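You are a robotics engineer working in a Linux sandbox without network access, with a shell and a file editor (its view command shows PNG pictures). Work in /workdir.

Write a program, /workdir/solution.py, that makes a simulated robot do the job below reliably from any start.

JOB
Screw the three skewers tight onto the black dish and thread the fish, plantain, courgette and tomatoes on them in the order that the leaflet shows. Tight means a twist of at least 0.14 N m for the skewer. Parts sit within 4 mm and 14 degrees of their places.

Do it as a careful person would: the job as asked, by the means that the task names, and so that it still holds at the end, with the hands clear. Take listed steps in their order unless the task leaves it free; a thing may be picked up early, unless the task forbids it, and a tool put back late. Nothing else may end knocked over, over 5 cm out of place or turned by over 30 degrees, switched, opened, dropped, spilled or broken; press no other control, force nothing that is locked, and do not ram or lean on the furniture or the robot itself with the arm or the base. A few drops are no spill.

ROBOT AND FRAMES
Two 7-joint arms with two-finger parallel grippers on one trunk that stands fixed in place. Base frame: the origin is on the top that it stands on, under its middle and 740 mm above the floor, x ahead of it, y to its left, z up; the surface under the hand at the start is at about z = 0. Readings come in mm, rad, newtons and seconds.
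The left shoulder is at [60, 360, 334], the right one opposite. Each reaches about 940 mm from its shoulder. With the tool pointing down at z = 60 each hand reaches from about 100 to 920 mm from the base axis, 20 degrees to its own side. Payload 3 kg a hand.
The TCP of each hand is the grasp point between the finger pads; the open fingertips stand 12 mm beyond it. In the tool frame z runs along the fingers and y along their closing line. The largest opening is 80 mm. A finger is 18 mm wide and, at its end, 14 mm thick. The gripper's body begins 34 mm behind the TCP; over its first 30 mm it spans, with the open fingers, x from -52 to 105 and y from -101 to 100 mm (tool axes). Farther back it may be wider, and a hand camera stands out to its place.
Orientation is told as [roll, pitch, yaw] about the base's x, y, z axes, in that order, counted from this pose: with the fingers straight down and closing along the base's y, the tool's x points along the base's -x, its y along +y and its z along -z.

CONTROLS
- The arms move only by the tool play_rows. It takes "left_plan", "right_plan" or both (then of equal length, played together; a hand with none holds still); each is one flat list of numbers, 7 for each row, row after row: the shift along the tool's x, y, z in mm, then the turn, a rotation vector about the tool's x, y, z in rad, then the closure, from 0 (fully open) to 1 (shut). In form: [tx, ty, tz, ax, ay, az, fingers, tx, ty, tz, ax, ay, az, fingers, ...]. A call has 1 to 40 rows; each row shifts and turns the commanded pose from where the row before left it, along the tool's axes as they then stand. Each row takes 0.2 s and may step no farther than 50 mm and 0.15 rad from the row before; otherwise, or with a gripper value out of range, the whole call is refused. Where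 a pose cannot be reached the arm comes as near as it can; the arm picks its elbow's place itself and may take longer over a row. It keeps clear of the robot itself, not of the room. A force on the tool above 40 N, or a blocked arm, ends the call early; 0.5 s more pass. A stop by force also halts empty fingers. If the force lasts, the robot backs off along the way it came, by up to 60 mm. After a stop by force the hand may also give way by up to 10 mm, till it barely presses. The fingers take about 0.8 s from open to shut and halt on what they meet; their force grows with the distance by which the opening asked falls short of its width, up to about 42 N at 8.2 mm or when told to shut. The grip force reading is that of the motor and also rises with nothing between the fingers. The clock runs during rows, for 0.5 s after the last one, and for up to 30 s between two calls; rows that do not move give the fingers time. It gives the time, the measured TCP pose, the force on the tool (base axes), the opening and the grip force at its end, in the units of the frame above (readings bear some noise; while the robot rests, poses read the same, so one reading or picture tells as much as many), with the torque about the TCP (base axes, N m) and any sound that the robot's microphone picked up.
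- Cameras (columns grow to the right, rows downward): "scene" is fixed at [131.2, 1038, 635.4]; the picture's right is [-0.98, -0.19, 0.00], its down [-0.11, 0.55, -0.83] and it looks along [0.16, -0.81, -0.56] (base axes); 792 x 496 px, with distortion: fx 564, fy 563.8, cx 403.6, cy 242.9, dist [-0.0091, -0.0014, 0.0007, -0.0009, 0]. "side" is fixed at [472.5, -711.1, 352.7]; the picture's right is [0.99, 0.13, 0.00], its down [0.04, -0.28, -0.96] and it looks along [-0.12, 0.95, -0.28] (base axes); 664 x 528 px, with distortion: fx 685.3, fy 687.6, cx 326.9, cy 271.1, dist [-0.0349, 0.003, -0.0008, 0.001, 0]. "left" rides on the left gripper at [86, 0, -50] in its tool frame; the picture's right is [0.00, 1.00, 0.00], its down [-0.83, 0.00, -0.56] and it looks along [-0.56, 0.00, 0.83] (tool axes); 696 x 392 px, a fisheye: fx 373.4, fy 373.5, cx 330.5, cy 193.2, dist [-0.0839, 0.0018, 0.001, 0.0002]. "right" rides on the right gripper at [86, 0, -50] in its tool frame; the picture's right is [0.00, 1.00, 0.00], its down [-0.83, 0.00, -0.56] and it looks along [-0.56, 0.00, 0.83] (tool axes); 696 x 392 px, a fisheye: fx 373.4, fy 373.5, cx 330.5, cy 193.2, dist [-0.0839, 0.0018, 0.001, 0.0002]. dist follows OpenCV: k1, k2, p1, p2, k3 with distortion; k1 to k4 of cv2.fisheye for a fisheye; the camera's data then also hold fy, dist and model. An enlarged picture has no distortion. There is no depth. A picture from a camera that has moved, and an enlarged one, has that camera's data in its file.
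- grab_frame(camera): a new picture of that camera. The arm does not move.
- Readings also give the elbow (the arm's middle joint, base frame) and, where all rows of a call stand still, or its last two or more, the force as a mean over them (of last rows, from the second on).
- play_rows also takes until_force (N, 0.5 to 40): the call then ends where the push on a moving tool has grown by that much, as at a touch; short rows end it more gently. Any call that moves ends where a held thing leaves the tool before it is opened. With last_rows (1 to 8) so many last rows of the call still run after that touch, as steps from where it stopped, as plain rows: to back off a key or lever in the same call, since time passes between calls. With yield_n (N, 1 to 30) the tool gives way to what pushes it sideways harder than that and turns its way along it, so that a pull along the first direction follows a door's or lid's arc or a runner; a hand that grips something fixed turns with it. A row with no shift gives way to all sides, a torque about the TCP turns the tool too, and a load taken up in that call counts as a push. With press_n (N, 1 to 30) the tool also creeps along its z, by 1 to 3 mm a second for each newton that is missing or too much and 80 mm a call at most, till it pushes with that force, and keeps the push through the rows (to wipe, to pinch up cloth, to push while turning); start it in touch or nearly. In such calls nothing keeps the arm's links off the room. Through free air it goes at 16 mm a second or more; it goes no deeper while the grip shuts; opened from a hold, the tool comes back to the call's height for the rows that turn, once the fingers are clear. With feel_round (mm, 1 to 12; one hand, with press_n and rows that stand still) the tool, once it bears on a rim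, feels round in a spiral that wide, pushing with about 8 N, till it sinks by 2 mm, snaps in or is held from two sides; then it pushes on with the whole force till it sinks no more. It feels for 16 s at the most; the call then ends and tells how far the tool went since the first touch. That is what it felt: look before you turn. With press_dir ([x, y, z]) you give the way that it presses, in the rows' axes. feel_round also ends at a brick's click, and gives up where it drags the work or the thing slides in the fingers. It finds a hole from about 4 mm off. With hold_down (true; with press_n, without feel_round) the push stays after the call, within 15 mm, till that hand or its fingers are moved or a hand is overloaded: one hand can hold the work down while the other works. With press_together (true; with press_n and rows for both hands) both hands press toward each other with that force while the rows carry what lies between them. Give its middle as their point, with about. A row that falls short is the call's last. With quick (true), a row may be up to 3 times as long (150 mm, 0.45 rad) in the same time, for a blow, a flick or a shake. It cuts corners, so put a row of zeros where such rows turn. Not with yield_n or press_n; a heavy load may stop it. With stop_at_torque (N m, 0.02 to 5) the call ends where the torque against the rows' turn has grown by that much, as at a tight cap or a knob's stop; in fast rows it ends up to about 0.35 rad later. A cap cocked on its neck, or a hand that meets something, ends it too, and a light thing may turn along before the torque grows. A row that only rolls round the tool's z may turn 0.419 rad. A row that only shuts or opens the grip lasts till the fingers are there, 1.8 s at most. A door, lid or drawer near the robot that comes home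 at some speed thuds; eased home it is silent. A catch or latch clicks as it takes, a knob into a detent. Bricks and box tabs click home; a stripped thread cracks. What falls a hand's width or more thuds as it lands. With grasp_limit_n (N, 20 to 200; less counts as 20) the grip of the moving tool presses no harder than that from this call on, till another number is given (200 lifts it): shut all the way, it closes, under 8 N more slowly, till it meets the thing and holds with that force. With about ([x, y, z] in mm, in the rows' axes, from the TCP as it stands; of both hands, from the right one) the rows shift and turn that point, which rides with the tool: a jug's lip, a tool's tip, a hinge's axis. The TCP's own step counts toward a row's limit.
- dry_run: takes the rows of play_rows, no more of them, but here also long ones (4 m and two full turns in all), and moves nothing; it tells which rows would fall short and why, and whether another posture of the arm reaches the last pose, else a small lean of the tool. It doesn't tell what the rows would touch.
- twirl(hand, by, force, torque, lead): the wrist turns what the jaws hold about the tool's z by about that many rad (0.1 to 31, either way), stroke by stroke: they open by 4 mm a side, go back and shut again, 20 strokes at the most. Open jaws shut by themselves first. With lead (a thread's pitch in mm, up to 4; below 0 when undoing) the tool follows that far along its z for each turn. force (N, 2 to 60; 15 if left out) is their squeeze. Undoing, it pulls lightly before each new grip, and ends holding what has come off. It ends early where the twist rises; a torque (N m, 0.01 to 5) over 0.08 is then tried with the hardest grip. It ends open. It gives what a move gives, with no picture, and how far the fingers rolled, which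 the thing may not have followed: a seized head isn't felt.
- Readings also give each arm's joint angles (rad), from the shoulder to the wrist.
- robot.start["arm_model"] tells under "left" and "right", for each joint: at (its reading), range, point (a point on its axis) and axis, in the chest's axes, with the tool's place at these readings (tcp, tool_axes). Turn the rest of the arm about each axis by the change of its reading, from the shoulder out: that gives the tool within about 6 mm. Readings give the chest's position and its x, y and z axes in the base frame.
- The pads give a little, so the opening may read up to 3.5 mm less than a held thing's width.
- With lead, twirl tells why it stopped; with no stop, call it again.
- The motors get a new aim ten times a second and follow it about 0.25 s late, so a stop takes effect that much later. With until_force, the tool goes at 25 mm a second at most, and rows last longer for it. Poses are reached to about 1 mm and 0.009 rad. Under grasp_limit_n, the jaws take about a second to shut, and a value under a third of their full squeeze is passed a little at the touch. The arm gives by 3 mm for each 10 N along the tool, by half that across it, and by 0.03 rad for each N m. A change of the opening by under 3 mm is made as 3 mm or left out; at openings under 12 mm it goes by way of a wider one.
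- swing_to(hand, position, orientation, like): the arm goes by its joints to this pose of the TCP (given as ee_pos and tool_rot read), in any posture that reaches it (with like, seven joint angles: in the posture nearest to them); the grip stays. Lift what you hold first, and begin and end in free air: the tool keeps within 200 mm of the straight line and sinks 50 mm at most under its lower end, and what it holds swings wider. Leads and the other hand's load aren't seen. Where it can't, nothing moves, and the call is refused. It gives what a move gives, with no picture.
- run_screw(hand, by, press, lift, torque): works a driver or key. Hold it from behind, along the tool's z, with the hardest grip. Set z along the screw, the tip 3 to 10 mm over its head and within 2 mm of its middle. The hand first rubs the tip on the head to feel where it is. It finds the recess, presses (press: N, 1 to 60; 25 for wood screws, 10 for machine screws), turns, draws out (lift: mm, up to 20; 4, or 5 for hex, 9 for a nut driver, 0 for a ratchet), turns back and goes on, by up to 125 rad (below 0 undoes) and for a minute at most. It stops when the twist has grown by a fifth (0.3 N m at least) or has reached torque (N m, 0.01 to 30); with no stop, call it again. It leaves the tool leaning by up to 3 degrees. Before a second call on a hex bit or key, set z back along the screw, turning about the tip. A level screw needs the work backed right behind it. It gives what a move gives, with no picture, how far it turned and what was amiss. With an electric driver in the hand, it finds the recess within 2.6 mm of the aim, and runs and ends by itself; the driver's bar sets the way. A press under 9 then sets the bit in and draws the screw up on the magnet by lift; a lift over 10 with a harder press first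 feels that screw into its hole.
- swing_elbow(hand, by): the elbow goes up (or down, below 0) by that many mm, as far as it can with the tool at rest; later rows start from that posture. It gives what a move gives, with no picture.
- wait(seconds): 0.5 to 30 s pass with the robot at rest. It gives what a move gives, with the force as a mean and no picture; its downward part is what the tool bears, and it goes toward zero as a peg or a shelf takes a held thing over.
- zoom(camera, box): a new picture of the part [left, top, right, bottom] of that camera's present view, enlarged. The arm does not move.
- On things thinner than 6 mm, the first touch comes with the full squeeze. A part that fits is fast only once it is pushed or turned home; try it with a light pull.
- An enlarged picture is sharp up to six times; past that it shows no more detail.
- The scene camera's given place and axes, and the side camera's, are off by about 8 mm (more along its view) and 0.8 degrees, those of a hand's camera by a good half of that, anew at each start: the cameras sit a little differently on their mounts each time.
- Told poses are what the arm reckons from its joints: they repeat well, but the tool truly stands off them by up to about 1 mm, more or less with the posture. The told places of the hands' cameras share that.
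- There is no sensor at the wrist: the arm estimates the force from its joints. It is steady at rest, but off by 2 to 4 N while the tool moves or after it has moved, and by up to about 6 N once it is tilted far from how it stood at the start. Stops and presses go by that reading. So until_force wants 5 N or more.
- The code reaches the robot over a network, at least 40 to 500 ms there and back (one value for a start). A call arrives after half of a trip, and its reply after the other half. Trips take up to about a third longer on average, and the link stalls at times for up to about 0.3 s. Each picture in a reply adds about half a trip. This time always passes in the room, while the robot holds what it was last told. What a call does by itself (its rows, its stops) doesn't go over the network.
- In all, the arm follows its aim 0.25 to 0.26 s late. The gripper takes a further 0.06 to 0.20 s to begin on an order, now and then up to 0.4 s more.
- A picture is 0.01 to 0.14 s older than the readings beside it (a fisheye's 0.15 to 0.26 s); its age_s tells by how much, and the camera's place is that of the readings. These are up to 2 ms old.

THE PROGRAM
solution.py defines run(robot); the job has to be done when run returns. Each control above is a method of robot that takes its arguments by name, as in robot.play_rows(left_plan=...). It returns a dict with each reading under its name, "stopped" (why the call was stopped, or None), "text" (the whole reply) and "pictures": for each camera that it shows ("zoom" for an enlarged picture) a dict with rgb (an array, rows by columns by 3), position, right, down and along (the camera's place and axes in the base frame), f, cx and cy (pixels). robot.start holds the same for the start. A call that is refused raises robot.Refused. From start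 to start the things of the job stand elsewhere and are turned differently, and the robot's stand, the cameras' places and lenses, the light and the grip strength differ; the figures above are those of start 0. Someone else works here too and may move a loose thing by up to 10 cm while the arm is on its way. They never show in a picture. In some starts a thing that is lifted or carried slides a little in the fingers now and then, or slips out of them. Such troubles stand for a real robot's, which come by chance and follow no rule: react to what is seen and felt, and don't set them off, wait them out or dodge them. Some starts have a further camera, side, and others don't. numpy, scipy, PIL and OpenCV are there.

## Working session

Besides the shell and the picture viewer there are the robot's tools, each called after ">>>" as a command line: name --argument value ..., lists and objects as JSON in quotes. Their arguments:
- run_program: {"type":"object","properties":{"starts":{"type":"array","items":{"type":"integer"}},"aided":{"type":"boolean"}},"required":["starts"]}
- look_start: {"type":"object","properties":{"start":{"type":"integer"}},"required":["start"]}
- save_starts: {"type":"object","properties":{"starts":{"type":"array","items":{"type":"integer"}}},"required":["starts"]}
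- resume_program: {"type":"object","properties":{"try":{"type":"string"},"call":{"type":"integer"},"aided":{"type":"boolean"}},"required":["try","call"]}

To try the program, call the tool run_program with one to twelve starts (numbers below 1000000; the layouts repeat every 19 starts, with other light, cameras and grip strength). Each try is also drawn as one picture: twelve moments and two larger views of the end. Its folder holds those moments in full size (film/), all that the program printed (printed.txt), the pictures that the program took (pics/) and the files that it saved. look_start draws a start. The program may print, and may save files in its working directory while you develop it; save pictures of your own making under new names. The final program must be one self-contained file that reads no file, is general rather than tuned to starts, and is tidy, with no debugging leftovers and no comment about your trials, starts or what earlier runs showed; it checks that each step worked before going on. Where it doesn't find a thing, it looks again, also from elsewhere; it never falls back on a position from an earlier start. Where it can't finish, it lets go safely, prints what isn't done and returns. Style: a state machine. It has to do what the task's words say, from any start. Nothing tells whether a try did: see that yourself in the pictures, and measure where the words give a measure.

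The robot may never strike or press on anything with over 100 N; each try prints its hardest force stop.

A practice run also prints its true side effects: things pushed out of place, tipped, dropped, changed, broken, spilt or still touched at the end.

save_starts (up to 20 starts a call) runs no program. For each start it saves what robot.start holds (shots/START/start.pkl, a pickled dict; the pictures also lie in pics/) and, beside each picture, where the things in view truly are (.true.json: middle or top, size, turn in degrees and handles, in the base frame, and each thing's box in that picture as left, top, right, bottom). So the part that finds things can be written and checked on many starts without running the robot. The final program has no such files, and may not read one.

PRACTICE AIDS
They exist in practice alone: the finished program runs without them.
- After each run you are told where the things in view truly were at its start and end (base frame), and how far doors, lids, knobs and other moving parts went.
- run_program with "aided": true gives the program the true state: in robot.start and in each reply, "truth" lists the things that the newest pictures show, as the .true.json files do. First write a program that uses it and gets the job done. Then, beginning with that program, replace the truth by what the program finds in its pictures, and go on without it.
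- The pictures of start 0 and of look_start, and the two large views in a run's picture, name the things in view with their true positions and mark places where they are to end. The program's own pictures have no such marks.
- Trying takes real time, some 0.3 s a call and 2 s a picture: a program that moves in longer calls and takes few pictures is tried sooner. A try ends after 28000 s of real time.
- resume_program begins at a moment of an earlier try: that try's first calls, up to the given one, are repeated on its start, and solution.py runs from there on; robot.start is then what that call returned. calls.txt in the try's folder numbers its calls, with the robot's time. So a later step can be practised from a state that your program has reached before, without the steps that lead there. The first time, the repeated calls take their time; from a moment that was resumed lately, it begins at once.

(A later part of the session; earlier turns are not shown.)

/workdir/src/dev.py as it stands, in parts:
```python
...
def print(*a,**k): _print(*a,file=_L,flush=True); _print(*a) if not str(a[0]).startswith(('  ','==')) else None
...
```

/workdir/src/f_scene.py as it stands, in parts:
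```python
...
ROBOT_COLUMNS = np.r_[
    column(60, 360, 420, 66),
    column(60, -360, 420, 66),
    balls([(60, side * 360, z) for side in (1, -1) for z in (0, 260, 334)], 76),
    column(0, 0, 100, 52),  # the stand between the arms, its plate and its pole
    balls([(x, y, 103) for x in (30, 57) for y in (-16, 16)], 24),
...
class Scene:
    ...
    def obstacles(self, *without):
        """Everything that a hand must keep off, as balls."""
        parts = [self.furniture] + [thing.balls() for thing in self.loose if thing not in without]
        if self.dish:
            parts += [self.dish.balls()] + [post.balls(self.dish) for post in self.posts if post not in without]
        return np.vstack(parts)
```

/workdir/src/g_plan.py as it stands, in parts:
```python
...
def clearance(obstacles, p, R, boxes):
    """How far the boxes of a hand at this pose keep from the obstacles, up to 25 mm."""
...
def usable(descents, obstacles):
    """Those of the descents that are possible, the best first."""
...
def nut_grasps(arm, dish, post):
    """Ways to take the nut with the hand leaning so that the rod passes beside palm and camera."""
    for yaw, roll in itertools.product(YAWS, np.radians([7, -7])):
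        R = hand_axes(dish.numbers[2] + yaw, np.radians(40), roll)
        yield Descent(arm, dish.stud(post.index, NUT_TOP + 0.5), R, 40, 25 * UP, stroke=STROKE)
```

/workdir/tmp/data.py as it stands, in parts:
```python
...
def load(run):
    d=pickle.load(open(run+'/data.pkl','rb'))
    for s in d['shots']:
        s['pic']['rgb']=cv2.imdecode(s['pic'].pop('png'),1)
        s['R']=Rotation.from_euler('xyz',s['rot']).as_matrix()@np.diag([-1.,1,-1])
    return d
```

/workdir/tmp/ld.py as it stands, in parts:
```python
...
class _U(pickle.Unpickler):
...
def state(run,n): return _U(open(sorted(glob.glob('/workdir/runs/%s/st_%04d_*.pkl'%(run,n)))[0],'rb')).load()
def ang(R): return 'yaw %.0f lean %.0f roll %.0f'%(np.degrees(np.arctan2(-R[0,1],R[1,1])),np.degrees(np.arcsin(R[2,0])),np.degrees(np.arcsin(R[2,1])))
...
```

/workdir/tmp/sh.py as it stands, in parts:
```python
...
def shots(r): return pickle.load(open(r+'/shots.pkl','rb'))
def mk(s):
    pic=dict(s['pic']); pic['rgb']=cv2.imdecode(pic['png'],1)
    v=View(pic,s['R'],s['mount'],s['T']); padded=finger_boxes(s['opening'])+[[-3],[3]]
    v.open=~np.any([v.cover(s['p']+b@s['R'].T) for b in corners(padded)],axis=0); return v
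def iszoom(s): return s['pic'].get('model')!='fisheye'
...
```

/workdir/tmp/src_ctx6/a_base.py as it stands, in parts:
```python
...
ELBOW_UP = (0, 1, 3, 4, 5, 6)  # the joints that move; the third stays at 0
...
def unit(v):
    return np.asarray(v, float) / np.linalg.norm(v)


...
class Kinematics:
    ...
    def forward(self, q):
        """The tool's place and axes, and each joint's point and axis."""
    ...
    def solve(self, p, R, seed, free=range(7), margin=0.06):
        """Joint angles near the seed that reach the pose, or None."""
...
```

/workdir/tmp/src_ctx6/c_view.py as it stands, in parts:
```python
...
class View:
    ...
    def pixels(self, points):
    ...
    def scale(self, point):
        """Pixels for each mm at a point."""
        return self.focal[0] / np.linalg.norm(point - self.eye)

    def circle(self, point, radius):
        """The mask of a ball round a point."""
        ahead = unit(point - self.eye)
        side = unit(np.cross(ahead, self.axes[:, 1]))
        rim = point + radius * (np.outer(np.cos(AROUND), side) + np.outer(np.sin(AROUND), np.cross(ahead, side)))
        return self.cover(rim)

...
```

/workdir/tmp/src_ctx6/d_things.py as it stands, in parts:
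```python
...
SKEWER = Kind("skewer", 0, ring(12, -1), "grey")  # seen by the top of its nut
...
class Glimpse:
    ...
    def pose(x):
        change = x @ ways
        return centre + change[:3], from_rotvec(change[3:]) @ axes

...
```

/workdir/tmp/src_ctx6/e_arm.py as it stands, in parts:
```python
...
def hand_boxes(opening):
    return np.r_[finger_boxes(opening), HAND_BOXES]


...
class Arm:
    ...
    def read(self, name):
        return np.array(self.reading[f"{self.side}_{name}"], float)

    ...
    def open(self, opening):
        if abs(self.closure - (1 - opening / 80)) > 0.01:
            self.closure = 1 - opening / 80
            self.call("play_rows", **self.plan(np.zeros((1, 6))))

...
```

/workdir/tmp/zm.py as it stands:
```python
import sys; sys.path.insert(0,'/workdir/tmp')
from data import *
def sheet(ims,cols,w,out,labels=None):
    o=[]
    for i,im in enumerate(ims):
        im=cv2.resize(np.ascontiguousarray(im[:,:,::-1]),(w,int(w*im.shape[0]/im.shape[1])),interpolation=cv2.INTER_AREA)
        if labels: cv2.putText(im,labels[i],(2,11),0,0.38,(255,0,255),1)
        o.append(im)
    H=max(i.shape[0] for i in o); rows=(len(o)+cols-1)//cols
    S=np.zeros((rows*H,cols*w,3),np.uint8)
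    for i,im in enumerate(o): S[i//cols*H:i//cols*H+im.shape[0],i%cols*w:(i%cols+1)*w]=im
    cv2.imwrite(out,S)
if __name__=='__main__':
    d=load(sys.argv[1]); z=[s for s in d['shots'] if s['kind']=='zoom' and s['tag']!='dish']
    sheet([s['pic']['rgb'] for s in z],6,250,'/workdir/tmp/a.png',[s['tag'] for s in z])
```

>>> run_program --starts '[39,40,41,42]' --aided true

```text
start 39: the program ran to its end; ended at 1228 s after 799 calls; force stops 0; side effects: none; picture: runs/038_start39/film.png
truly, at the start (base frame, mm): skewer dish middle [260.0, -7.0, 15.0], turned 157.0 degrees; plantain slice middle [484.0, 221.0, 23.0], turned 71.0 degrees; fish chunk middle [184.0, 207.0, 13.0], turned -98.0 degrees; courgette slice middle [525.0, -290.0, 9.0], turned -115.0 degrees; cherry tomato middle [247.0, -211.0, 26.0], turned -142.0 degrees; courgette slice middle [509.0, 3.0, 9.0], turned -75.0 degrees; cherry tomato middle [442.0, -146.0, 15.0], turned -174.0 degrees; plantain slice middle [224.0, 368.0, 18.0], turned 147.0 degrees; fish chunk middle [385.0, 330.0, 25.0], turned -97.0 degrees; fish chunk middle [443.0, 79.0, 13.0], turned -16.0 degrees; courgette slice middle [395.0, -429.0, 9.0], turned 52.0 degrees; cherry tomato middle [467.0, -435.0, 14.0], turned 138.0 degrees; plantain slice middle [262.0, 180.0, 20.0], turned -42.0 degrees; skewer middle [279.0, -331.0, 85.0], turned -92.0 degrees; skewer middle [354.0, -333.0, 85.0], turned -92.0 degrees; skewer middle [429.0, -336.0, 85.0], turned -92.0 degrees
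truly, at the end (base frame, mm): skewer dish middle [259.0, -7.0, 15.0], turned 156.0 degrees; plantain slice middle [271.0, -12.0, 92.0], turned 11.0 degrees; fish chunk middle [338.0, -42.0, 70.0], turned 154.0 degrees; courgette slice middle [202.0, 18.0, 70.0], turned -18.0 degrees; cherry tomato middle [338.0, -43.0, 113.0], turned -122.0 degrees; courgette slice middle [271.0, -11.0, 45.0], turned -50.0 degrees; cherry tomato middle [270.0, -11.0, 67.0], turned 168.0 degrees; plantain slice middle [202.0, 18.0, 117.0], turned 157.0 degrees; fish chunk middle [269.0, -12.0, 115.0], turned 156.0 degrees; fish chunk middle [201.0, 18.0, 49.0], turned 151.0 degrees; courgette slice middle [339.0, -43.0, 91.0], turned 99.0 degrees; cherry tomato middle [202.0, 18.0, 92.0], turned -81.0 degrees; plantain slice middle [339.0, -43.0, 47.0], turned -152.0 degrees; skewer middle [202.0, 19.0, 91.0], turned 50.0 degrees; skewer middle [339.0, -42.0, 91.0], turned -41.0 degrees; skewer middle [270.0, -12.0, 91.0], turned -73.0 degrees

start 40: the program ran to its end; ended at 1632 s after 944 calls; force stops 0; side effects: none; picture: runs/038_start40/film.png
truly, at the start (base frame, mm): skewer dish middle [355.0, -92.0, 15.0], turned -89.0 degrees; plantain slice middle [459.0, 296.0, 11.0], turned 58.0 degrees; fish chunk middle [329.0, 205.0, 25.0], turned -153.0 degrees; courgette slice middle [427.0, -544.0, 9.0], turned 116.0 degrees; cherry tomato middle [487.0, -375.0, 26.0], turned 80.0 degrees; courgette slice middle [186.0, -401.0, 9.0], turned -113.0 degrees; cherry tomato middle [498.0, -488.0, 14.0], turned -172.0 degrees; plantain slice middle [526.0, -137.0, 11.0], turned 52.0 degrees; fish chunk middle [481.0, 37.0, 17.0], turned 20.0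 degrees; fish chunk middle [456.0, -81.0, 13.0], turned 154.0 degrees; courgette slice middle [227.0, -103.0, 9.0], turned 160.0 degrees; cherry tomato middle [503.0, -230.0, 14.0], turned 117.0 degrees; plantain slice middle [228.0, -18.0, 11.0], turned -52.0 degrees; skewer middle [285.0, -455.0, 85.0], turned -99.0 degrees; skewer middle [359.0, -467.0, 85.0], turned -99.0 degrees; skewer middle [433.0, -479.0, 85.0], turned -99.0 degrees
truly, at the end (base frame, mm): skewer dish middle [356.0, -93.0, 15.0], turned -89.0 degrees; plantain slice middle [358.0, -155.0, 117.0], turned 54.0 degrees; fish chunk middle [355.0, -80.0, 115.0], turned -90.0 degrees; courgette slice middle [356.0, -80.0, 45.0], turned -100.0 degrees; cherry tomato middle [355.0, -5.0, 113.0], turned 38.0 degrees; courgette slice middle [355.0, -5.0, 91.0], turned 51.0 degrees; cherry tomato middle [357.0, -155.0, 92.0], turned -126.0 degrees; plantain slice middle [354.0, -6.0, 47.0], turned -21.0 degrees; fish chunk middle [355.0, -6.0, 70.0], turned -91.0 degrees; fish chunk middle [358.0, -155.0, 49.0], turned -90.0 degrees; courgette slice middle [357.0, -156.0, 70.0], turned 159.0 degrees; cherry tomato middle [355.0, -81.0, 67.0], turned 153.0 degrees; plantain slice middle [355.0, -81.0, 92.0], turned -162.0 degrees; skewer middle [358.0, -155.0, 91.0], turned -68.0 degrees; skewer middle [354.0, -5.0, 91.0], turned -23.0 degrees; skewer middle [356.0, -80.0, 91.0], turned -24.0 degrees
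align: the tomato has slipped out of the fingers
pick: something stopped the hand short of the plantain
pick: stopped in row 5 (right hand): the held thing left the tool; the commanded pose is now the measured one

start 41: the program ran to its end; ended at 1778 s after 1192 calls; force stops 0; side effects: none; picture: runs/038_start41/film.png
truly, at the start (base frame, mm): skewer dish middle [233.0, -106.0, 15.0], turned -89.0 degrees; plantain slice middle [370.0, 160.0, 23.0], turned -148.0 degrees; fish chunk middle [491.0, 10.0, 13.0], turned 55.0 degrees; courgette slice middle [431.0, -182.0, 15.0], turned 179.0 degrees; cherry tomato middle [194.0, -394.0, 14.0], turned -76.0 degrees; courgette slice middle [449.0, -75.0, 9.0], turned -37.0 degrees; cherry tomato middle [522.0, -468.0, 14.0], turned 45.0 degrees; plantain slice middle [316.0, 300.0, 11.0], turned -52.0 degrees; fish chunk middle [180.0, 57.0, 17.0], turned 175.0 degrees; fish chunk middle [145.0, 223.0, 13.0], turned 128.0 degrees; courgette slice middle [575.0, -293.0, 16.0], turned -169.0 degrees; cherry tomato middle [522.0, -142.0, 14.0], turned -86.0 degrees; plantain slice middle [225.0, 317.0, 11.0], turned -115.0 degrees; skewer middle [374.0, -384.0, 85.0], turned -84.0 degrees; skewer middle [449.0, -376.0, 85.0], turned -84.0 degrees; skewer middle [524.0, -368.0, 85.0], turned -84.0 degrees
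truly, at the end (base frame, mm): skewer dish middle [233.0, -104.0, 15.0], turned -89.0 degrees; plantain slice middle [232.0, -17.0, 47.0], turned -160.0 degrees; fish chunk middle [233.0, -167.0, 49.0], turned -93.0 degrees; courgette slice middle [233.0, -166.0, 70.0], turned -175.0 degrees; cherry tomato middle [232.0, -17.0, 113.0], turned 68.0 degrees; courgette slice middle [233.0, -92.0, 45.0], turned -36.0 degrees; cherry tomato middle [233.0, -167.0, 92.0], turned -61.0 degrees; plantain slice middle [233.0, -92.0, 92.0], turned 56.0 degrees; fish chunk middle [180.0, 57.0, 17.0], turned 175.0 degrees; fish chunk middle [232.0, -17.0, 70.0], turned -93.0 degrees; courgette slice middle [232.0, -17.0, 91.0], turned 31.0 degrees; cherry tomato middle [232.0, -92.0, 67.0], turned -55.0 degrees; plantain slice middle [234.0, -166.0, 117.0], turned -87.0 degrees; skewer middle [233.0, -167.0, 91.0], turned -37.0 degrees; skewer middle [233.0, -92.0, 91.0], turned -23.0 degrees; skewer middle [232.0, -17.0, 91.0], turned -21.0 degrees
locate: the skewer is not where it was
locate: the tomato is not where it was
choose: no fish is to be seen
choose: no fish is to be seen
choose: no fish is to be seen
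choose: no fish is to be seen
choose: no fish is to be seen
choose: no fish is to be seen
locate: the fish is not where it was
choose: no fish is to be seen
choose: no fish is to be seen
choose: no fish is to be seen
choose: no fish is to be seen
choose: no fish is to be seen
Not done: skewer 2 lacks fish.

start 42: the program ran to its end; ended at 765 s after 474 calls; force stops 0; side effects: none; picture: runs/038_start42/film.png
truly, at the start (base frame, mm): skewer dish middle [191.0, 86.0, 15.0], turned -3.0 degrees; plantain slice middle [206.0, 261.0, 11.0], turned -108.0 degrees; fish chunk middle [321.0, 277.0, 25.0], turned -86.0 degrees; courgette slice middle [273.0, -341.0, 9.0], turned 156.0 degrees; cherry tomato middle [192.0, -48.0, 14.0], turned 111.0 degrees; courgette slice middle [404.0, -11.0, 9.0], turned 3.0 degrees; cherry tomato middle [408.0, -198.0, 26.0], turned -86.0 degrees; plantain slice middle [406.0, 186.0, 11.0], turned 122.0 degrees; fish chunk middle [425.0, 430.0, 25.0], turned 82.0 degrees; fish chunk middle [502.0, 139.0, 13.0], turned -41.0 degrees; courgette slice middle [463.0, 68.0, 9.0], turned -133.0 degrees; cherry tomato middle [397.0, 74.0, 14.0], turned 87.0 degrees; plantain slice middle [320.0, 508.0, 11.0], turned -162.0 degrees; skewer middle [368.0, -241.0, 85.0], turned -99.0 degrees; skewer middle [442.0, -253.0, 85.0], turned -99.0 degrees; skewer middle [516.0, -266.0, 85.0], turned -99.0 degrees
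truly, at the end (base frame, mm): skewer dish middle [191.0, 86.0, 15.0], turned -2.0 degrees; plantain slice middle [206.0, 261.0, 11.0], turned -108.0 degrees; fish chunk middle [321.0, 277.0, 25.0], turned -86.0 degrees; courgette slice middle [273.0, -341.0, 9.0], turned 156.0 degrees; cherry tomato middle [192.0, -48.0, 14.0], turned 111.0 degrees; courgette slice middle [404.0, -11.0, 9.0], turned 3.0 degrees; cherry tomato middle [408.0, -198.0, 26.0], turned -86.0 degrees; plantain slice middle [406.0, 186.0, 11.0], turned 122.0 degrees; fish chunk middle [425.0, 430.0, 25.0], turned 82.0 degrees; fish chunk middle [502.0, 139.0, 13.0], turned -41.0 degrees; courgette slice middle [463.0, 68.0, 9.0], turned -133.0 degrees; cherry tomato middle [397.0, 74.0, 14.0], turned 87.0 degrees; plantain slice middle [320.0, 508.0, 11.0], turned -162.0 degrees; skewer middle [368.0, -241.0, 85.0], turned -99.0 degrees; skewer middle [44.0, 163.0, 26.0], turned 80.0 degrees; skewer middle [104.0, 89.0, 91.0], turned -12.0 degrees
carry: stopped (right hand): the held thing left the tool; the commanded pose is now the measured one
pick: there is no way to take this skewer
tighten: there is no way to the skewer
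tighten: there is no way to the skewer
tighten: there is no way to the skewer
tighten: there is no way to the skewer
tighten: there is no way to the skewer
tighten: there is no way to the skewer
tighten: there is no way to the skewer
tighten: there is no way to the skewer
tighten: there is no way to the skewer
tighten: there is no way to the skewer
tighten: there is no way to the skewer
tighten: there is no way to the skewer
tighten: there is no way to the skewer
Not done: skewer 1 is not screwed tight.
Not done: skewer 1 lacks plantain, fish, courgette, tomato.
Not done: skewer 2 is not screwed tight.
Not done: skewer 2 lacks courgette, tomato, plantain, fish.
Not done: skewer 3 is not screwed tight.
Not done: skewer 3 lacks fish, courgette, tomato, plantain.
```

```bash
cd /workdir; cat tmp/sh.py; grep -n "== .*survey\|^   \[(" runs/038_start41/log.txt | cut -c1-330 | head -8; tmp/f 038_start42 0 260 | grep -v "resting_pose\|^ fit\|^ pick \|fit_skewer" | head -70
```

```text
import sys; sys.path.insert(0,'/workdir/tmp'); sys.path.insert(0,'/workdir/src')
from zm import sheet
from h_job import *
import pickle,glob
np.set_printoptions(suppress=True,precision=2,linewidth=200)
KN={k.name:k for k in (*KINDS,SKEWER)}
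def shots(r): return pickle.load(open(r+'/shots.pkl','rb'))
def mk(s):
    pic=dict(s['pic']); pic['rgb']=cv2.imdecode(pic['png'],1)
    v=View(pic,s['R'],s['mount'],s['T']); padded=finger_boxes(s['opening'])+[[-3],[3]]
    v.open=~np.any([v.cover(s['p']+b@s['R'].T) for b in corners(padded)],axis=0); return v
def iszoom(s): return s['pic'].get('model')!='fisheye'
def draw(g,c,A):
    im=g.view.rgb.copy(); im[~g.view.open]//=2; k=max(1,int(g.view.scale(c)/2.5))
    for o,col in((g.outline,(255,0,255)),(g.face,(0,255,255))):
        if o:
            for u in o.pixels: cv2.circle(im,tuple(int(a) for a in u),k,col,-1)
    if g.hole is not None: cv2.circle(im,tuple(int(a) for a in g.view.pixels(g.view.eye+g.hole*100)[0]),2*k,(0,255,255),-1)
    cv2.polylines(im,[cv2.convexHull(np.int32(g.view.pixels(g.kind.body@A.T+c)))],True,(255,255,0),max(1,k-1))
    return im
if __name__=='__main__':
    # sh.py cols width run:state[:zoom|frame] or run:n0-n1 ...
    ims=[];lab=[]
    for a in sys.argv[3:]:
        r,sel,*k=a.split(':')
        for s in shots(glob.glob('/workdir/runs/'+r)[0]):
            ok=s['state']==sel if sel[0].isalpha() else int(sel.split('-')[0])<=s['n']<=int(sel.split('-')[-1])
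            if ok and (not k or iszoom(s)==(k[0]=='zoom')): ims.append(mk(s).rgb); lab.append('%s #%d %s'%(r,s['n'],s['state']))
    sheet(ims[:36],int(sys.argv[1]),int(sys.argv[2]),'/workdir/tmp/a.png',lab)
2:== #2 t=2 cpu=0 survey left 
7:   [('skew', 181, 52), ('skew', 374, -385), ('skew', 523, -370), ('fish', 490, 12), ('fish', 144, 223), ('plan', 370, 160), ('plan', 315, 300), ('plan', 224, 317), ('cour', 448, -76), ('cour', 430, -182), ('cour', 579, -296), ('toma', 520, -143), ('toma', 520, -469), ('toma', 195, -395)]
18:== #86 t=123 cpu=7 survey left ('skewer', array([181.,  52.,  18.]), 0)
20:   [('skew', 374, -385), ('skew', 448, -377), ('skew', 522, -370), ('fish', 491, 9), ('fish', 143, 223), ('fish', 188, -403), ('plan', 370, 160), ('plan', 315, 300), ('plan', 224, 317), ('cour', 448, -76), ('cour', 430, -183), ('cour', 580, -293), ('toma', 520, -143), ('toma', 520, -469), ('toma', 194, -395)]
401:== #820 t=1305 cpu=44 survey right ('tomato', array([ 194., -395.,   18.]), 0)
403:   [('toma', 194, -393)]
431:== #891 t=1393 cpu=48 survey right 
437:== #918 t=1427 cpu=50 survey left 
== #0 t=0 start left 
== #2 t=3 survey left 
 calibrated right [1.51 -1.49 6.54] [-0.08 -0.21 -0.27] swell -1.22 [178.02 86.02 6.24] [[191.0, 86.0, 15.0], -3.0]
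 calibrated left [-0.7 0.16 -0.5 ] [0.42 0.04 0.04] swell -0.62 [177.87 86.18 6.24] [[191.0, 86.0, 15.0], -3.0]
 ['skew', 366, -240, 'skew', 439, -252, 'skew', 513, -265, 'fish', 320, 276, 'fish', 501, 139, 'fish', 424, 430, 'plan', 405, 186, 'plan', 319, 507, '
== #63 t=99 locate right 'skewer', [439, -252, 30], 0
== #71 t=113 pick right 'skewer', [442, -253, 30], 0
 descent right [442 -253 133] yaw 15 lean 0 roll 0 [0 , 0 , 102.5], [0, 0, -1]
 #79 {'lim': 200} [440.8, -253.5, 133.0] op 5.1 37.6 
== #81 t=131 carry right 'skewer', [441, -253, 30], 0
 #82 swing_to {} [103.7, 89.0, 330.0] op 0.0 27.9 stopped right hand: the held thing left the tool; the commanded pose is now the measured on
carry: stopped right hand: the held thing left the tool; the commanded pose is now the measured one
== #82 t=134 recover right 'skewer', [441, -253, 30], 0
== #84 t=137 survey right 'skewer', [441, -253, 30], 0
 ['skew', 367, -240, 'skew', 92, 123, 'skew', 513, -267, 'fish', 320, 276, 'fish', 500, 139, 'fish', 424, 431, 'plan', 405, 186, 'plan', 319, 507, 'pl
== #111 t=176 locate right 'skewer', [92, 123, 24], 1
 lying [86.3 129.1 19.8] [-0.78 0.62 0.11] q 0.80 || err [0.4 -1.5 -0 ] tilt 84 yaw 78.0
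== #119 t=187 pick right 'skewer', [86, 129, 20], 1
 no descent
== #119 t=187 make_room right 'skewer', [86, 129, 20], 1
pick: there is no way to take this skewer
== #119 t=187 locate right 'skewer', [513, -267, 30], 0
== #127 t=201 pick right 'skewer', [515, -266, 30], 0
 descent right [515 -266 133] yaw 15 lean 0 roll 0 [0 , 0 , 102.5], [0, 0, -1]
 #135 {'lim': 200} [515.4, -265.9, 132.9] op 5.1 37.1 
== #137 t=219 carry right 'skewer', [515, -266, 30], 0
 descent right [103 88 139] yaw 88 lean 0 roll 0 [0.5, 0 , 102.4], [0, 0, -1]
== #139 t=222 align right 'skewer', [515, -266, 30], 0
 find_nut skewer [102.3 86.9 227.2] d [-0.4 -0.2 -0 ] tilt 0 yaw 73 q 0.51 || err [-0.7 -1.1 0.2] tilt 0 yaw -27.0
 find_nut skewer [102.1 85.1 230.6] d [-0.5 -2 3.4] tilt 0 yaw 73 q 0.49 || err [-0.9 -2.9 3.6] tilt 0 yaw -27.0
 find_nut skewer [104 89.1 58 ] d [-0.7 0.2 -0 ] tilt 0 yaw 72 q 0.49 || err [-1 -0.9 0 ] tilt 0 yaw -27.0
 find_nut skewer [103.7 86.6 62.9] d [-1 -2.3 4.9] tilt 0 yaw 72 q 0.45 || err [-1.3 -3.4 4.9] tilt 0 yaw -27.0
== #147 t=229 seat right 'skewer', [515, -266, 30], 0
 #148 {'uf': 6} [103.8, 89.7, 142.2] op 5.1 37.0 TOUCH11
== #148 t=232 screw right 
 #149 twirl {} [104.3, 89.2, 139.2] op 11.9 0.0 fingers rolled: 17.453 | strokes: 6
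 #151 twirl {} [104.0, 89.7, 139.0] op 11.9 0.0 fingers rolled: 2.147 | strokes: 4
== #155 t=332 tighten right 
 DRY right hand would fall short: row 1, 2 row 1: the arm would meet the other arm; short by 145.0 mm and 0.0 rad; another posture of the arm reaches 
 no descent
tighten: there is no way to the skewer
== #158 t=337 recover right 
== #160 t=340 survey right 
 ['skew', 367, -242, 'skew', 91, 125, 'fish', 424, 430, 'fish', 501, 140, 'fish', 320, 277, 'plan', 404, 186, 'plan', 320, 508, 'plan', 205, 260, 'cou
== #186 t=374 tighten left 
 no descent
tighten: there is no way to the skewer
== #186 t=374 recover left 
== #187 t=378 survey left 
 ['skew', 366, -241, 'skew', 91, 124, 'fish', 320, 275, 'fish', 501, 139, 'fish', 424, 430, 'plan', 405, 186, 'plan', 319, 507, 'plan', 205, 260, 'cou
== #212 t=409 tighten right 
 no descent
tighten: there is no way to the skewer
== #212 t=409 recover right 
== #213 t=412 survey right 
 ['skew', 367, -240, 'skew', 93, 122, 'fish', 320, 276, 'fish', 500, 139, 'fish', 424, 430, 'plan', 405, 186, 'plan', 319, 507, 'plan', 205, 260, 'cou
== #238 t=443 tighten left 
 no descent
tighten: there is no way to the skewer
== #238 t=443 recover left 
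== #239 t=446 survey left 
 ['skew', 366, -242, 'skew', 89, 126, 'fish', 424, 430, 'fish', 501, 139, 'fish', 320, 276, 'plan', 404, 186, 'plan', 320, 508, 'plan', 205, 260, 'cou
```

```bash
cd /workdir/tmp; export OMP_NUM_THREADS=1; grep DRY ../runs/038_start42/log.txt | head -2 | cut -c1-330; cat > t31.py <<'E'
from ld import *
# crops round a place in all wide shots of a call range
run,a,b,x,y=sys.argv[1],*map(int,sys.argv[2:6]); P=np.array([x,y,20.]); ims=[];lab=[]
for s in shots('/workdir/runs/'+run):
    if a<=s['n']<=b and not iszoom(s):
        v=mk(s); u=v.pixels(P)[0].astype(int); r=int(60*v.scale(P))
        if r<u[0]<696-r and r<u[1]<392-r and (P-v.eye)@v.axes[:,2]>0:
            im=v.rgb[u[1]-r:u[1]+r,u[0]-r:u[0]+r]; m=[v.masks[k][u[1]-r:u[1]+r,u[0]-r:u[0]+r] for k in sys.argv[6:9]]
            ims.append(cv2.resize(np.hstack([im,np.uint8(np.dstack(m))*255]),(320,160),interpolation=cv2.INTER_NEAREST)); lab.append('#%d %s %.0f'%(s['n'],s['hand'][0],np.degrees(np.arccos(-unit(P-v.eye)[2]))))
sheet(ims[:16],4,320,'/workdir/tmp/a.png',lab)
E
python t31.py 038_start41 0 115 180 57 pink fish grey
```

```text
   DRY right hand would fall short: row 1, 2 (row 1: the arm would meet the other arm; short by 145.0 mm and 0.0 rad; another posture of the arm reaches the last pose)
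```

View /workdir/tmp/a.png

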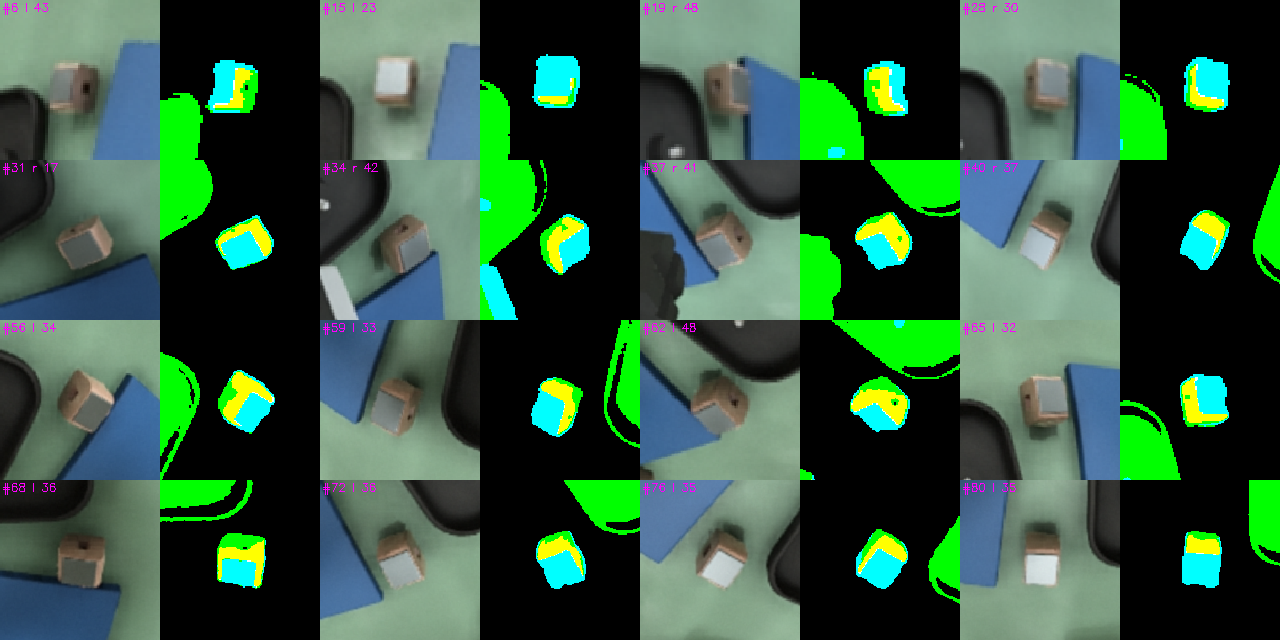

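```bash
cd /workdir; grep -B7 "^align: the tomato\|^pick: something\|^pick: stopped" runs/038_start40/log.txt | sed -e 's/F \[[^]]*\] Tz [^ ]* //; s/\.\([], ]\)/\1/g; s/[()]//g; s/array//g' | cut -c1-170; grep -B8 "^locate: the tomato" runs/038_start41/log.txt | cut -c1-150
```

```text
   pick tomato [ 485.4 -376.6   26 ] d [ 0.2 -0.2  0 ] tilt 0 yaw 4 q 0.89 || err [-0.6 -0.6 -0 ] tilt 0 yaw 80.0
   #685 play_rows {'until_force': 8} [484.8, -376.9, 27.3] op 48.5 0.1  
   eased 4 32.15 32.6 1.4
== #691 t=1271 cpu=30 carry right 'tomato', [ 485, -376,   26], 0
   #692 swing_to {} [354.9, -7.6, 235.2] op 31.8 0.1  heard: thud
   descent right [355  -8 134] yaw 46 lean 0 roll 0 [-0.4, -0 ,  1.5], [ 0,  0, -1]
== #693 t=1273 cpu=30 align right 'tomato', [ 485, -376,   26], 0
align: the tomato has slipped out of the fingers
--
== #725 t=1314 cpu=33 locate left 'plantain', [458, 295,  18], 2
   fit 2 [458.3 297.9   9.7] tilt 1 yaw 58 q 0.87 || err [-0.7  1.9 -1.3] tilt 0 yaw 58.0
   resting_pose plantain [458.3 297.5  10.5] d [-0  -0.4  0 ] tilt 0 yaw 58 q 0.83 || err [-0.7  1.5 -0.5] tilt 0 yaw 58.0
== #733 t=1324 cpu=33 pick left 'plantain', [458, 298,  11], 2
   descent left [458 298  20] yaw -122 lean 30 roll -0 [-4.5, -0 ,  7.8], [ 0.5 ,  0  , -0.87]
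   pick plantain [458.5 296   10.5] d [ 0.3 -1.6  0 ] tilt 0 yaw 58 q 0.79 || err [-0.5 -0  -0.5] tilt 0 yaw 58.0
   #740 play_rows {'until_force': 8} [456.3, 292.3, 26.8] op 54.1 0.5 stopped in row 9 left hand: the force on the tool changed by as much as was asked; the commanded pos
pick: something stopped the hand short of the plantain
--
   resting_pose fish [331.3 204.9  24.5] d [-0.3  0.2  0 ] tilt 0 yaw 27 q 0.77 || err [ 0.3 -1.1 -0.5] tilt 0 yaw -153.0
== #831 t=1463 cpu=39 pick right 'fish', [331, 205,  25], 1
   descent right [331 205  31] yaw 27 lean -0 roll -0 [ 0, -0,  6], [-0,  0, -1]
   pick fish [331.4 205   24.5] d [0.2 0  0 ] tilt 0 yaw -153 q 0.90 || err [ 0.4 -1  -0.5] tilt 0 yaw -153.0
   #838 play_rows {'until_force': 8} [331.8, 205.2, 31.0] op 48.3 0.0  
   #839 play_rows {'grasp_limit_n': 20} [331.3, 205.1, 31.0] op 31.0 18.6  
   #841 play_rows {} [331.7, 204.6, 234.2] op 9.1 0.0 stopped in row 5 right hand: the held thing left the tool; the commanded pose is now the measured one heard: thud
pick: stopped in row 5 right hand: the held thing left the tool; the commanded pose is now the measured one
   depth 9.5 off [ 0.5 -0.2] 
   #797 play_rows {'until_force': 6} [233.4, -165.3, 135.1] F [2.3, -1.7, 0.4] Tz 0.12 op 39.9 17.5  
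   depth 48.1 off [ 0.3 -0.6] 
== #800 t=1283 cpu=43 inspect left ('plantain', array([226., 317.,  11.]), 2)
   inspect plantain [ 234.  -165.5  119.7] d [ 0.4 -0.1  2.7] tilt 0 yaw -88 q 0.96 || err [0.  0.5 2.7] tilt 0 yaw -87.0
   TRUTH inspect [([233.0, -167.0, 49.0], -93.0, 0), ([233.0, -166.0, 70.0], -175.0, 0), ([233.0, -167.0, 92.0], -61.0, 0), ([234.0, -166.0, 117.0], -
== #804 t=1284 cpu=43 choose left ('plantain', array([226., 317.,  11.]), 2)
== #806 t=1291 cpu=43 locate right ('tomato', array([ 194., -395.,   18.]), 0)
locate: the tomato is not where it was
```

```bash
cd /workdir; export OMP_NUM_THREADS=1; grep "#740 " runs/038_start40/log.txt | cut -c1-110;  grep -A12 "^== #7[4-9].*survey" runs/038_start40/log.txt | grep "descent\|pick p\|locate" | cut -c1-120; python tmp/sh.py 4 320 038_start41:806-819
```

```text
   #740 play_rows {'until_force': 8} [456.3, 292.3, 26.8] F [0.6, -1.5, 0.4] Tz 0.08 op 54.1 0.5 stopped in ro
== #740 t=1338 cpu=34 recover left ('plantain', array([458., 297.,  11.]), 2)
== #769 t=1380 cpu=36 locate right ('tomato', array([ 548., -257.,   18.]), 0)
   descent right [ 550. -257.   18.] yaw 88 lean -4 roll -6 (array([ 0.1, -0. ,  2. ]), array([ 0.82, -0.  , -0.57]))
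   descent right [352.  -7. 134.] yaw 152 lean 55 roll -0 (array([ 0.2, -0. ,  1.9]), array([ 0.82, -0.  , -0.57]))
```

View /workdir/tmp/a.png

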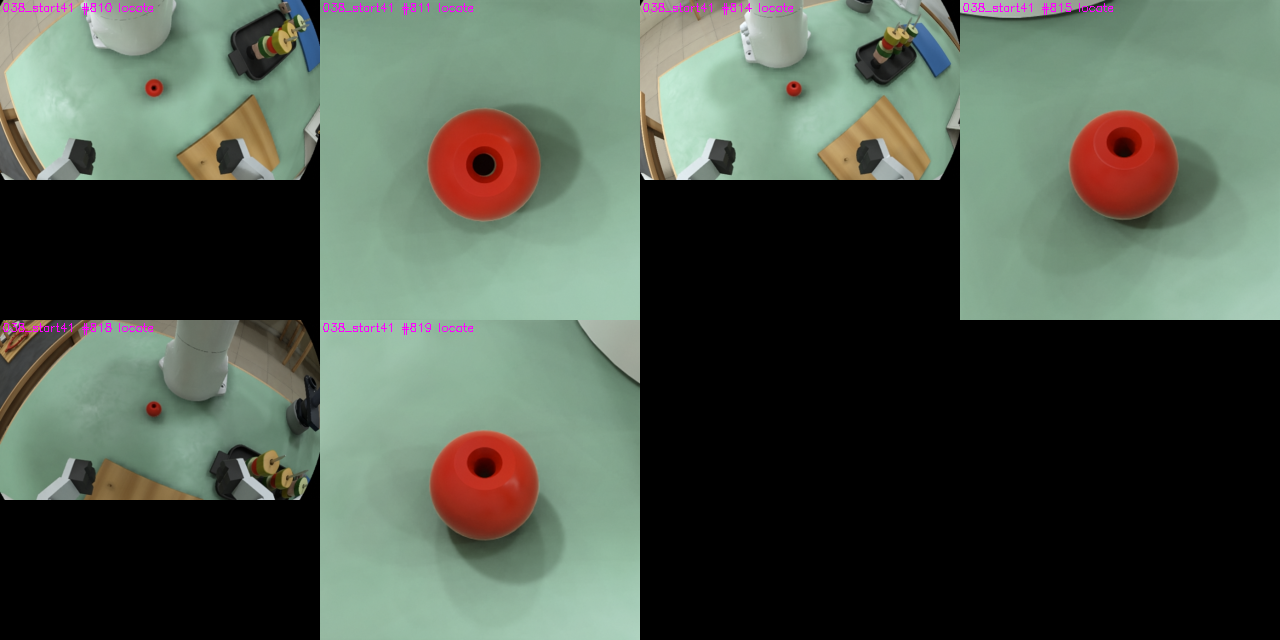

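```bash
cd /workdir/tmp; export OMP_NUM_THREADS=1; cat > t32.py <<'E'
from ld import *
j=state('038_start40',740); d=j.descent; O=j.scene.obstacles(j.thing); B=hand_boxes(d.opening)
for k,b in enumerate(B):
    c=[clearance(o[None],d.p,d.R,b[None]) for o in O[np.linalg.norm(O[:,:3]-d.p,axis=1)<300]]; i=np.argmin(c)
    if c[i]<20: print(k,round(c[i],1),O[np.linalg.norm(O[:,:3]-d.p,axis=1)<300][i].round())
F=j.scene.furniture[len(ROBOT_COLUMNS):]; F=F[F[:,0]>470]; F=F[np.abs(F[:,2]-10)>1e-6]
ims=[]
for s in shots('/workdir/runs/038_start40'):
    if 725<=s['n']<=760 and not iszoom(s) and s['hand']=='left':
        v=mk(s); im=v.rgb.copy()
        for u in v.pixels(F[(F[:,2]<6)|(np.abs(F[:,2]-52)<3),:3]).astype(int): cv2.circle(im,tuple(map(int,u)),1,(255,0,255),-1)
        ims.append(im)
sheet(ims[:4],2,600,'/workdir/tmp/a.png',['']*4)
E
python t32.py
```

```text
0 2.5 [484. 269.  10.   2.]
1 9.4 [484. 265.  10.   2.]
4 5.7 [548. 236.  52.   2.]
5 10.1 [552. 236.  60.   2.]
```

View /workdir/tmp/a.png

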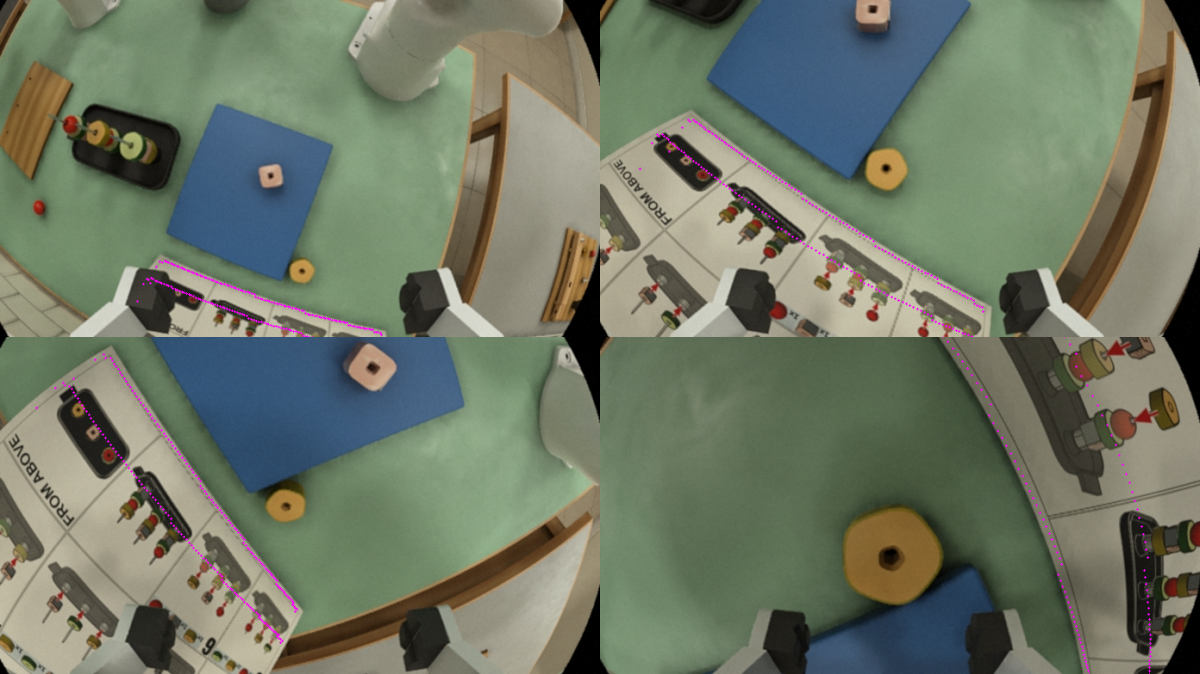

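```bash
cd /workdir/tmp; export OMP_NUM_THREADS=1; cat > t33.py <<'E'
from ld import *
from ld import _U
j=_U(open('/workdir/runs/038_start42/st_0155_tighten.pkl','rb')).load(); sc=j.scene
ly=[t for t in sc.loose if t.kind is SKEWER and t.centre[0]<200]
for wo in ([],ly):
  for post in sc.posts[:1+2*bool(wo)]:
    O=sc.obstacles(post,*wo)
    for arm in j.arms:
        print(len(wo),post.index,arm.side,[(ang(d.R)[4:8],ang(d.R)[-2:],*arm.joints.forward(arm.joints.solve(d.p,d.R,d.posture,free=ELBOW_UP))[2][[3,5]].round(-1).astype(int).tolist()) for d in usable(nut_grasps(arm,sc.dish,post),O)][:5])
print([a.read('elbow') for a in j.arms],j.arms[0].pose()[0])
E
python t33.py
```

```text
0 0 left []
0 0 right [('73 l', ' 7', [100, -110, 540], [150, 150, 250])]
1 0 left [('13 l', ' 7', [120, 220, 620], [170, 110, 250])]
1 0 right [('43 l', ' 7', [120, -130, 560], [180, 110, 250]), ('58 l', ' 7', [110, -120, 550], [170, 130, 250]), ('73 l', ' 7', [100, -110, 540], [150, 150, 250]), ('28 l', '-7', [120, -130, 560], [180, 110, 250]), ('43 l', '-7', [110, -120, 550], [160, 130, 250])]
1 1 left [('-47 ', '-7', [150, 200, 600], [240, 50, 250]), ('-2 l', ' 7', [160, 220, 610], [250, 90, 250]), ('-2 l', '-7', [160, 230, 620], [240, 110, 250]), ('-32 ', '-7', [160, 210, 610], [250, 70, 250]), ('-32 ', ' 7', [150, 200, 600], [240, 50, 250])]
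1 1 right [('-47 ', '-7', [140, -170, 590], [210, 10, 250]), ('-2 l', ' 7', [150, -160, 570], [240, 30, 250]), ('43 l', ' 7', [150, -130, 550], [250, 110, 250]), ('58 l', ' 7', [150, -120, 540], [240, 130, 250]), ('73 l', ' 7', [140, -110, 540], [210, 140, 250])]
1 2 left [('-17 ', '-7', [190, 220, 600], [320, 90, 250]), ('-92 ', ' 7', [140, 190, 600], [220, 20, 250]), ('-107', ' 7', [130, 190, 600], [200, 30, 250]), ('-2 l', '-7', [190, 230, 600], [320, 110, 250]), ('-77 ', ' 7', [150, 180, 590], [240, 10, 250])]
1 2 right [('-47 ', ' 7', [160, -180, 580], [260, 0, 240]), ('-32 ', ' 7', [170, -180, 580], [280, 0, 240]), ('-17 ', ' 7', [180, -170, 570], [300, 10, 240]), ('-62 ', ' 7', [150, -170, 590], [240, 0, 250]), ('-2 l', ' 7', [190, -160, 560], [320, 30, 250])]
[array([ 71.9, 411. , 655.8]), array([ -15.9, -316. ,  649. ])] [190.  830.  399.5]
```

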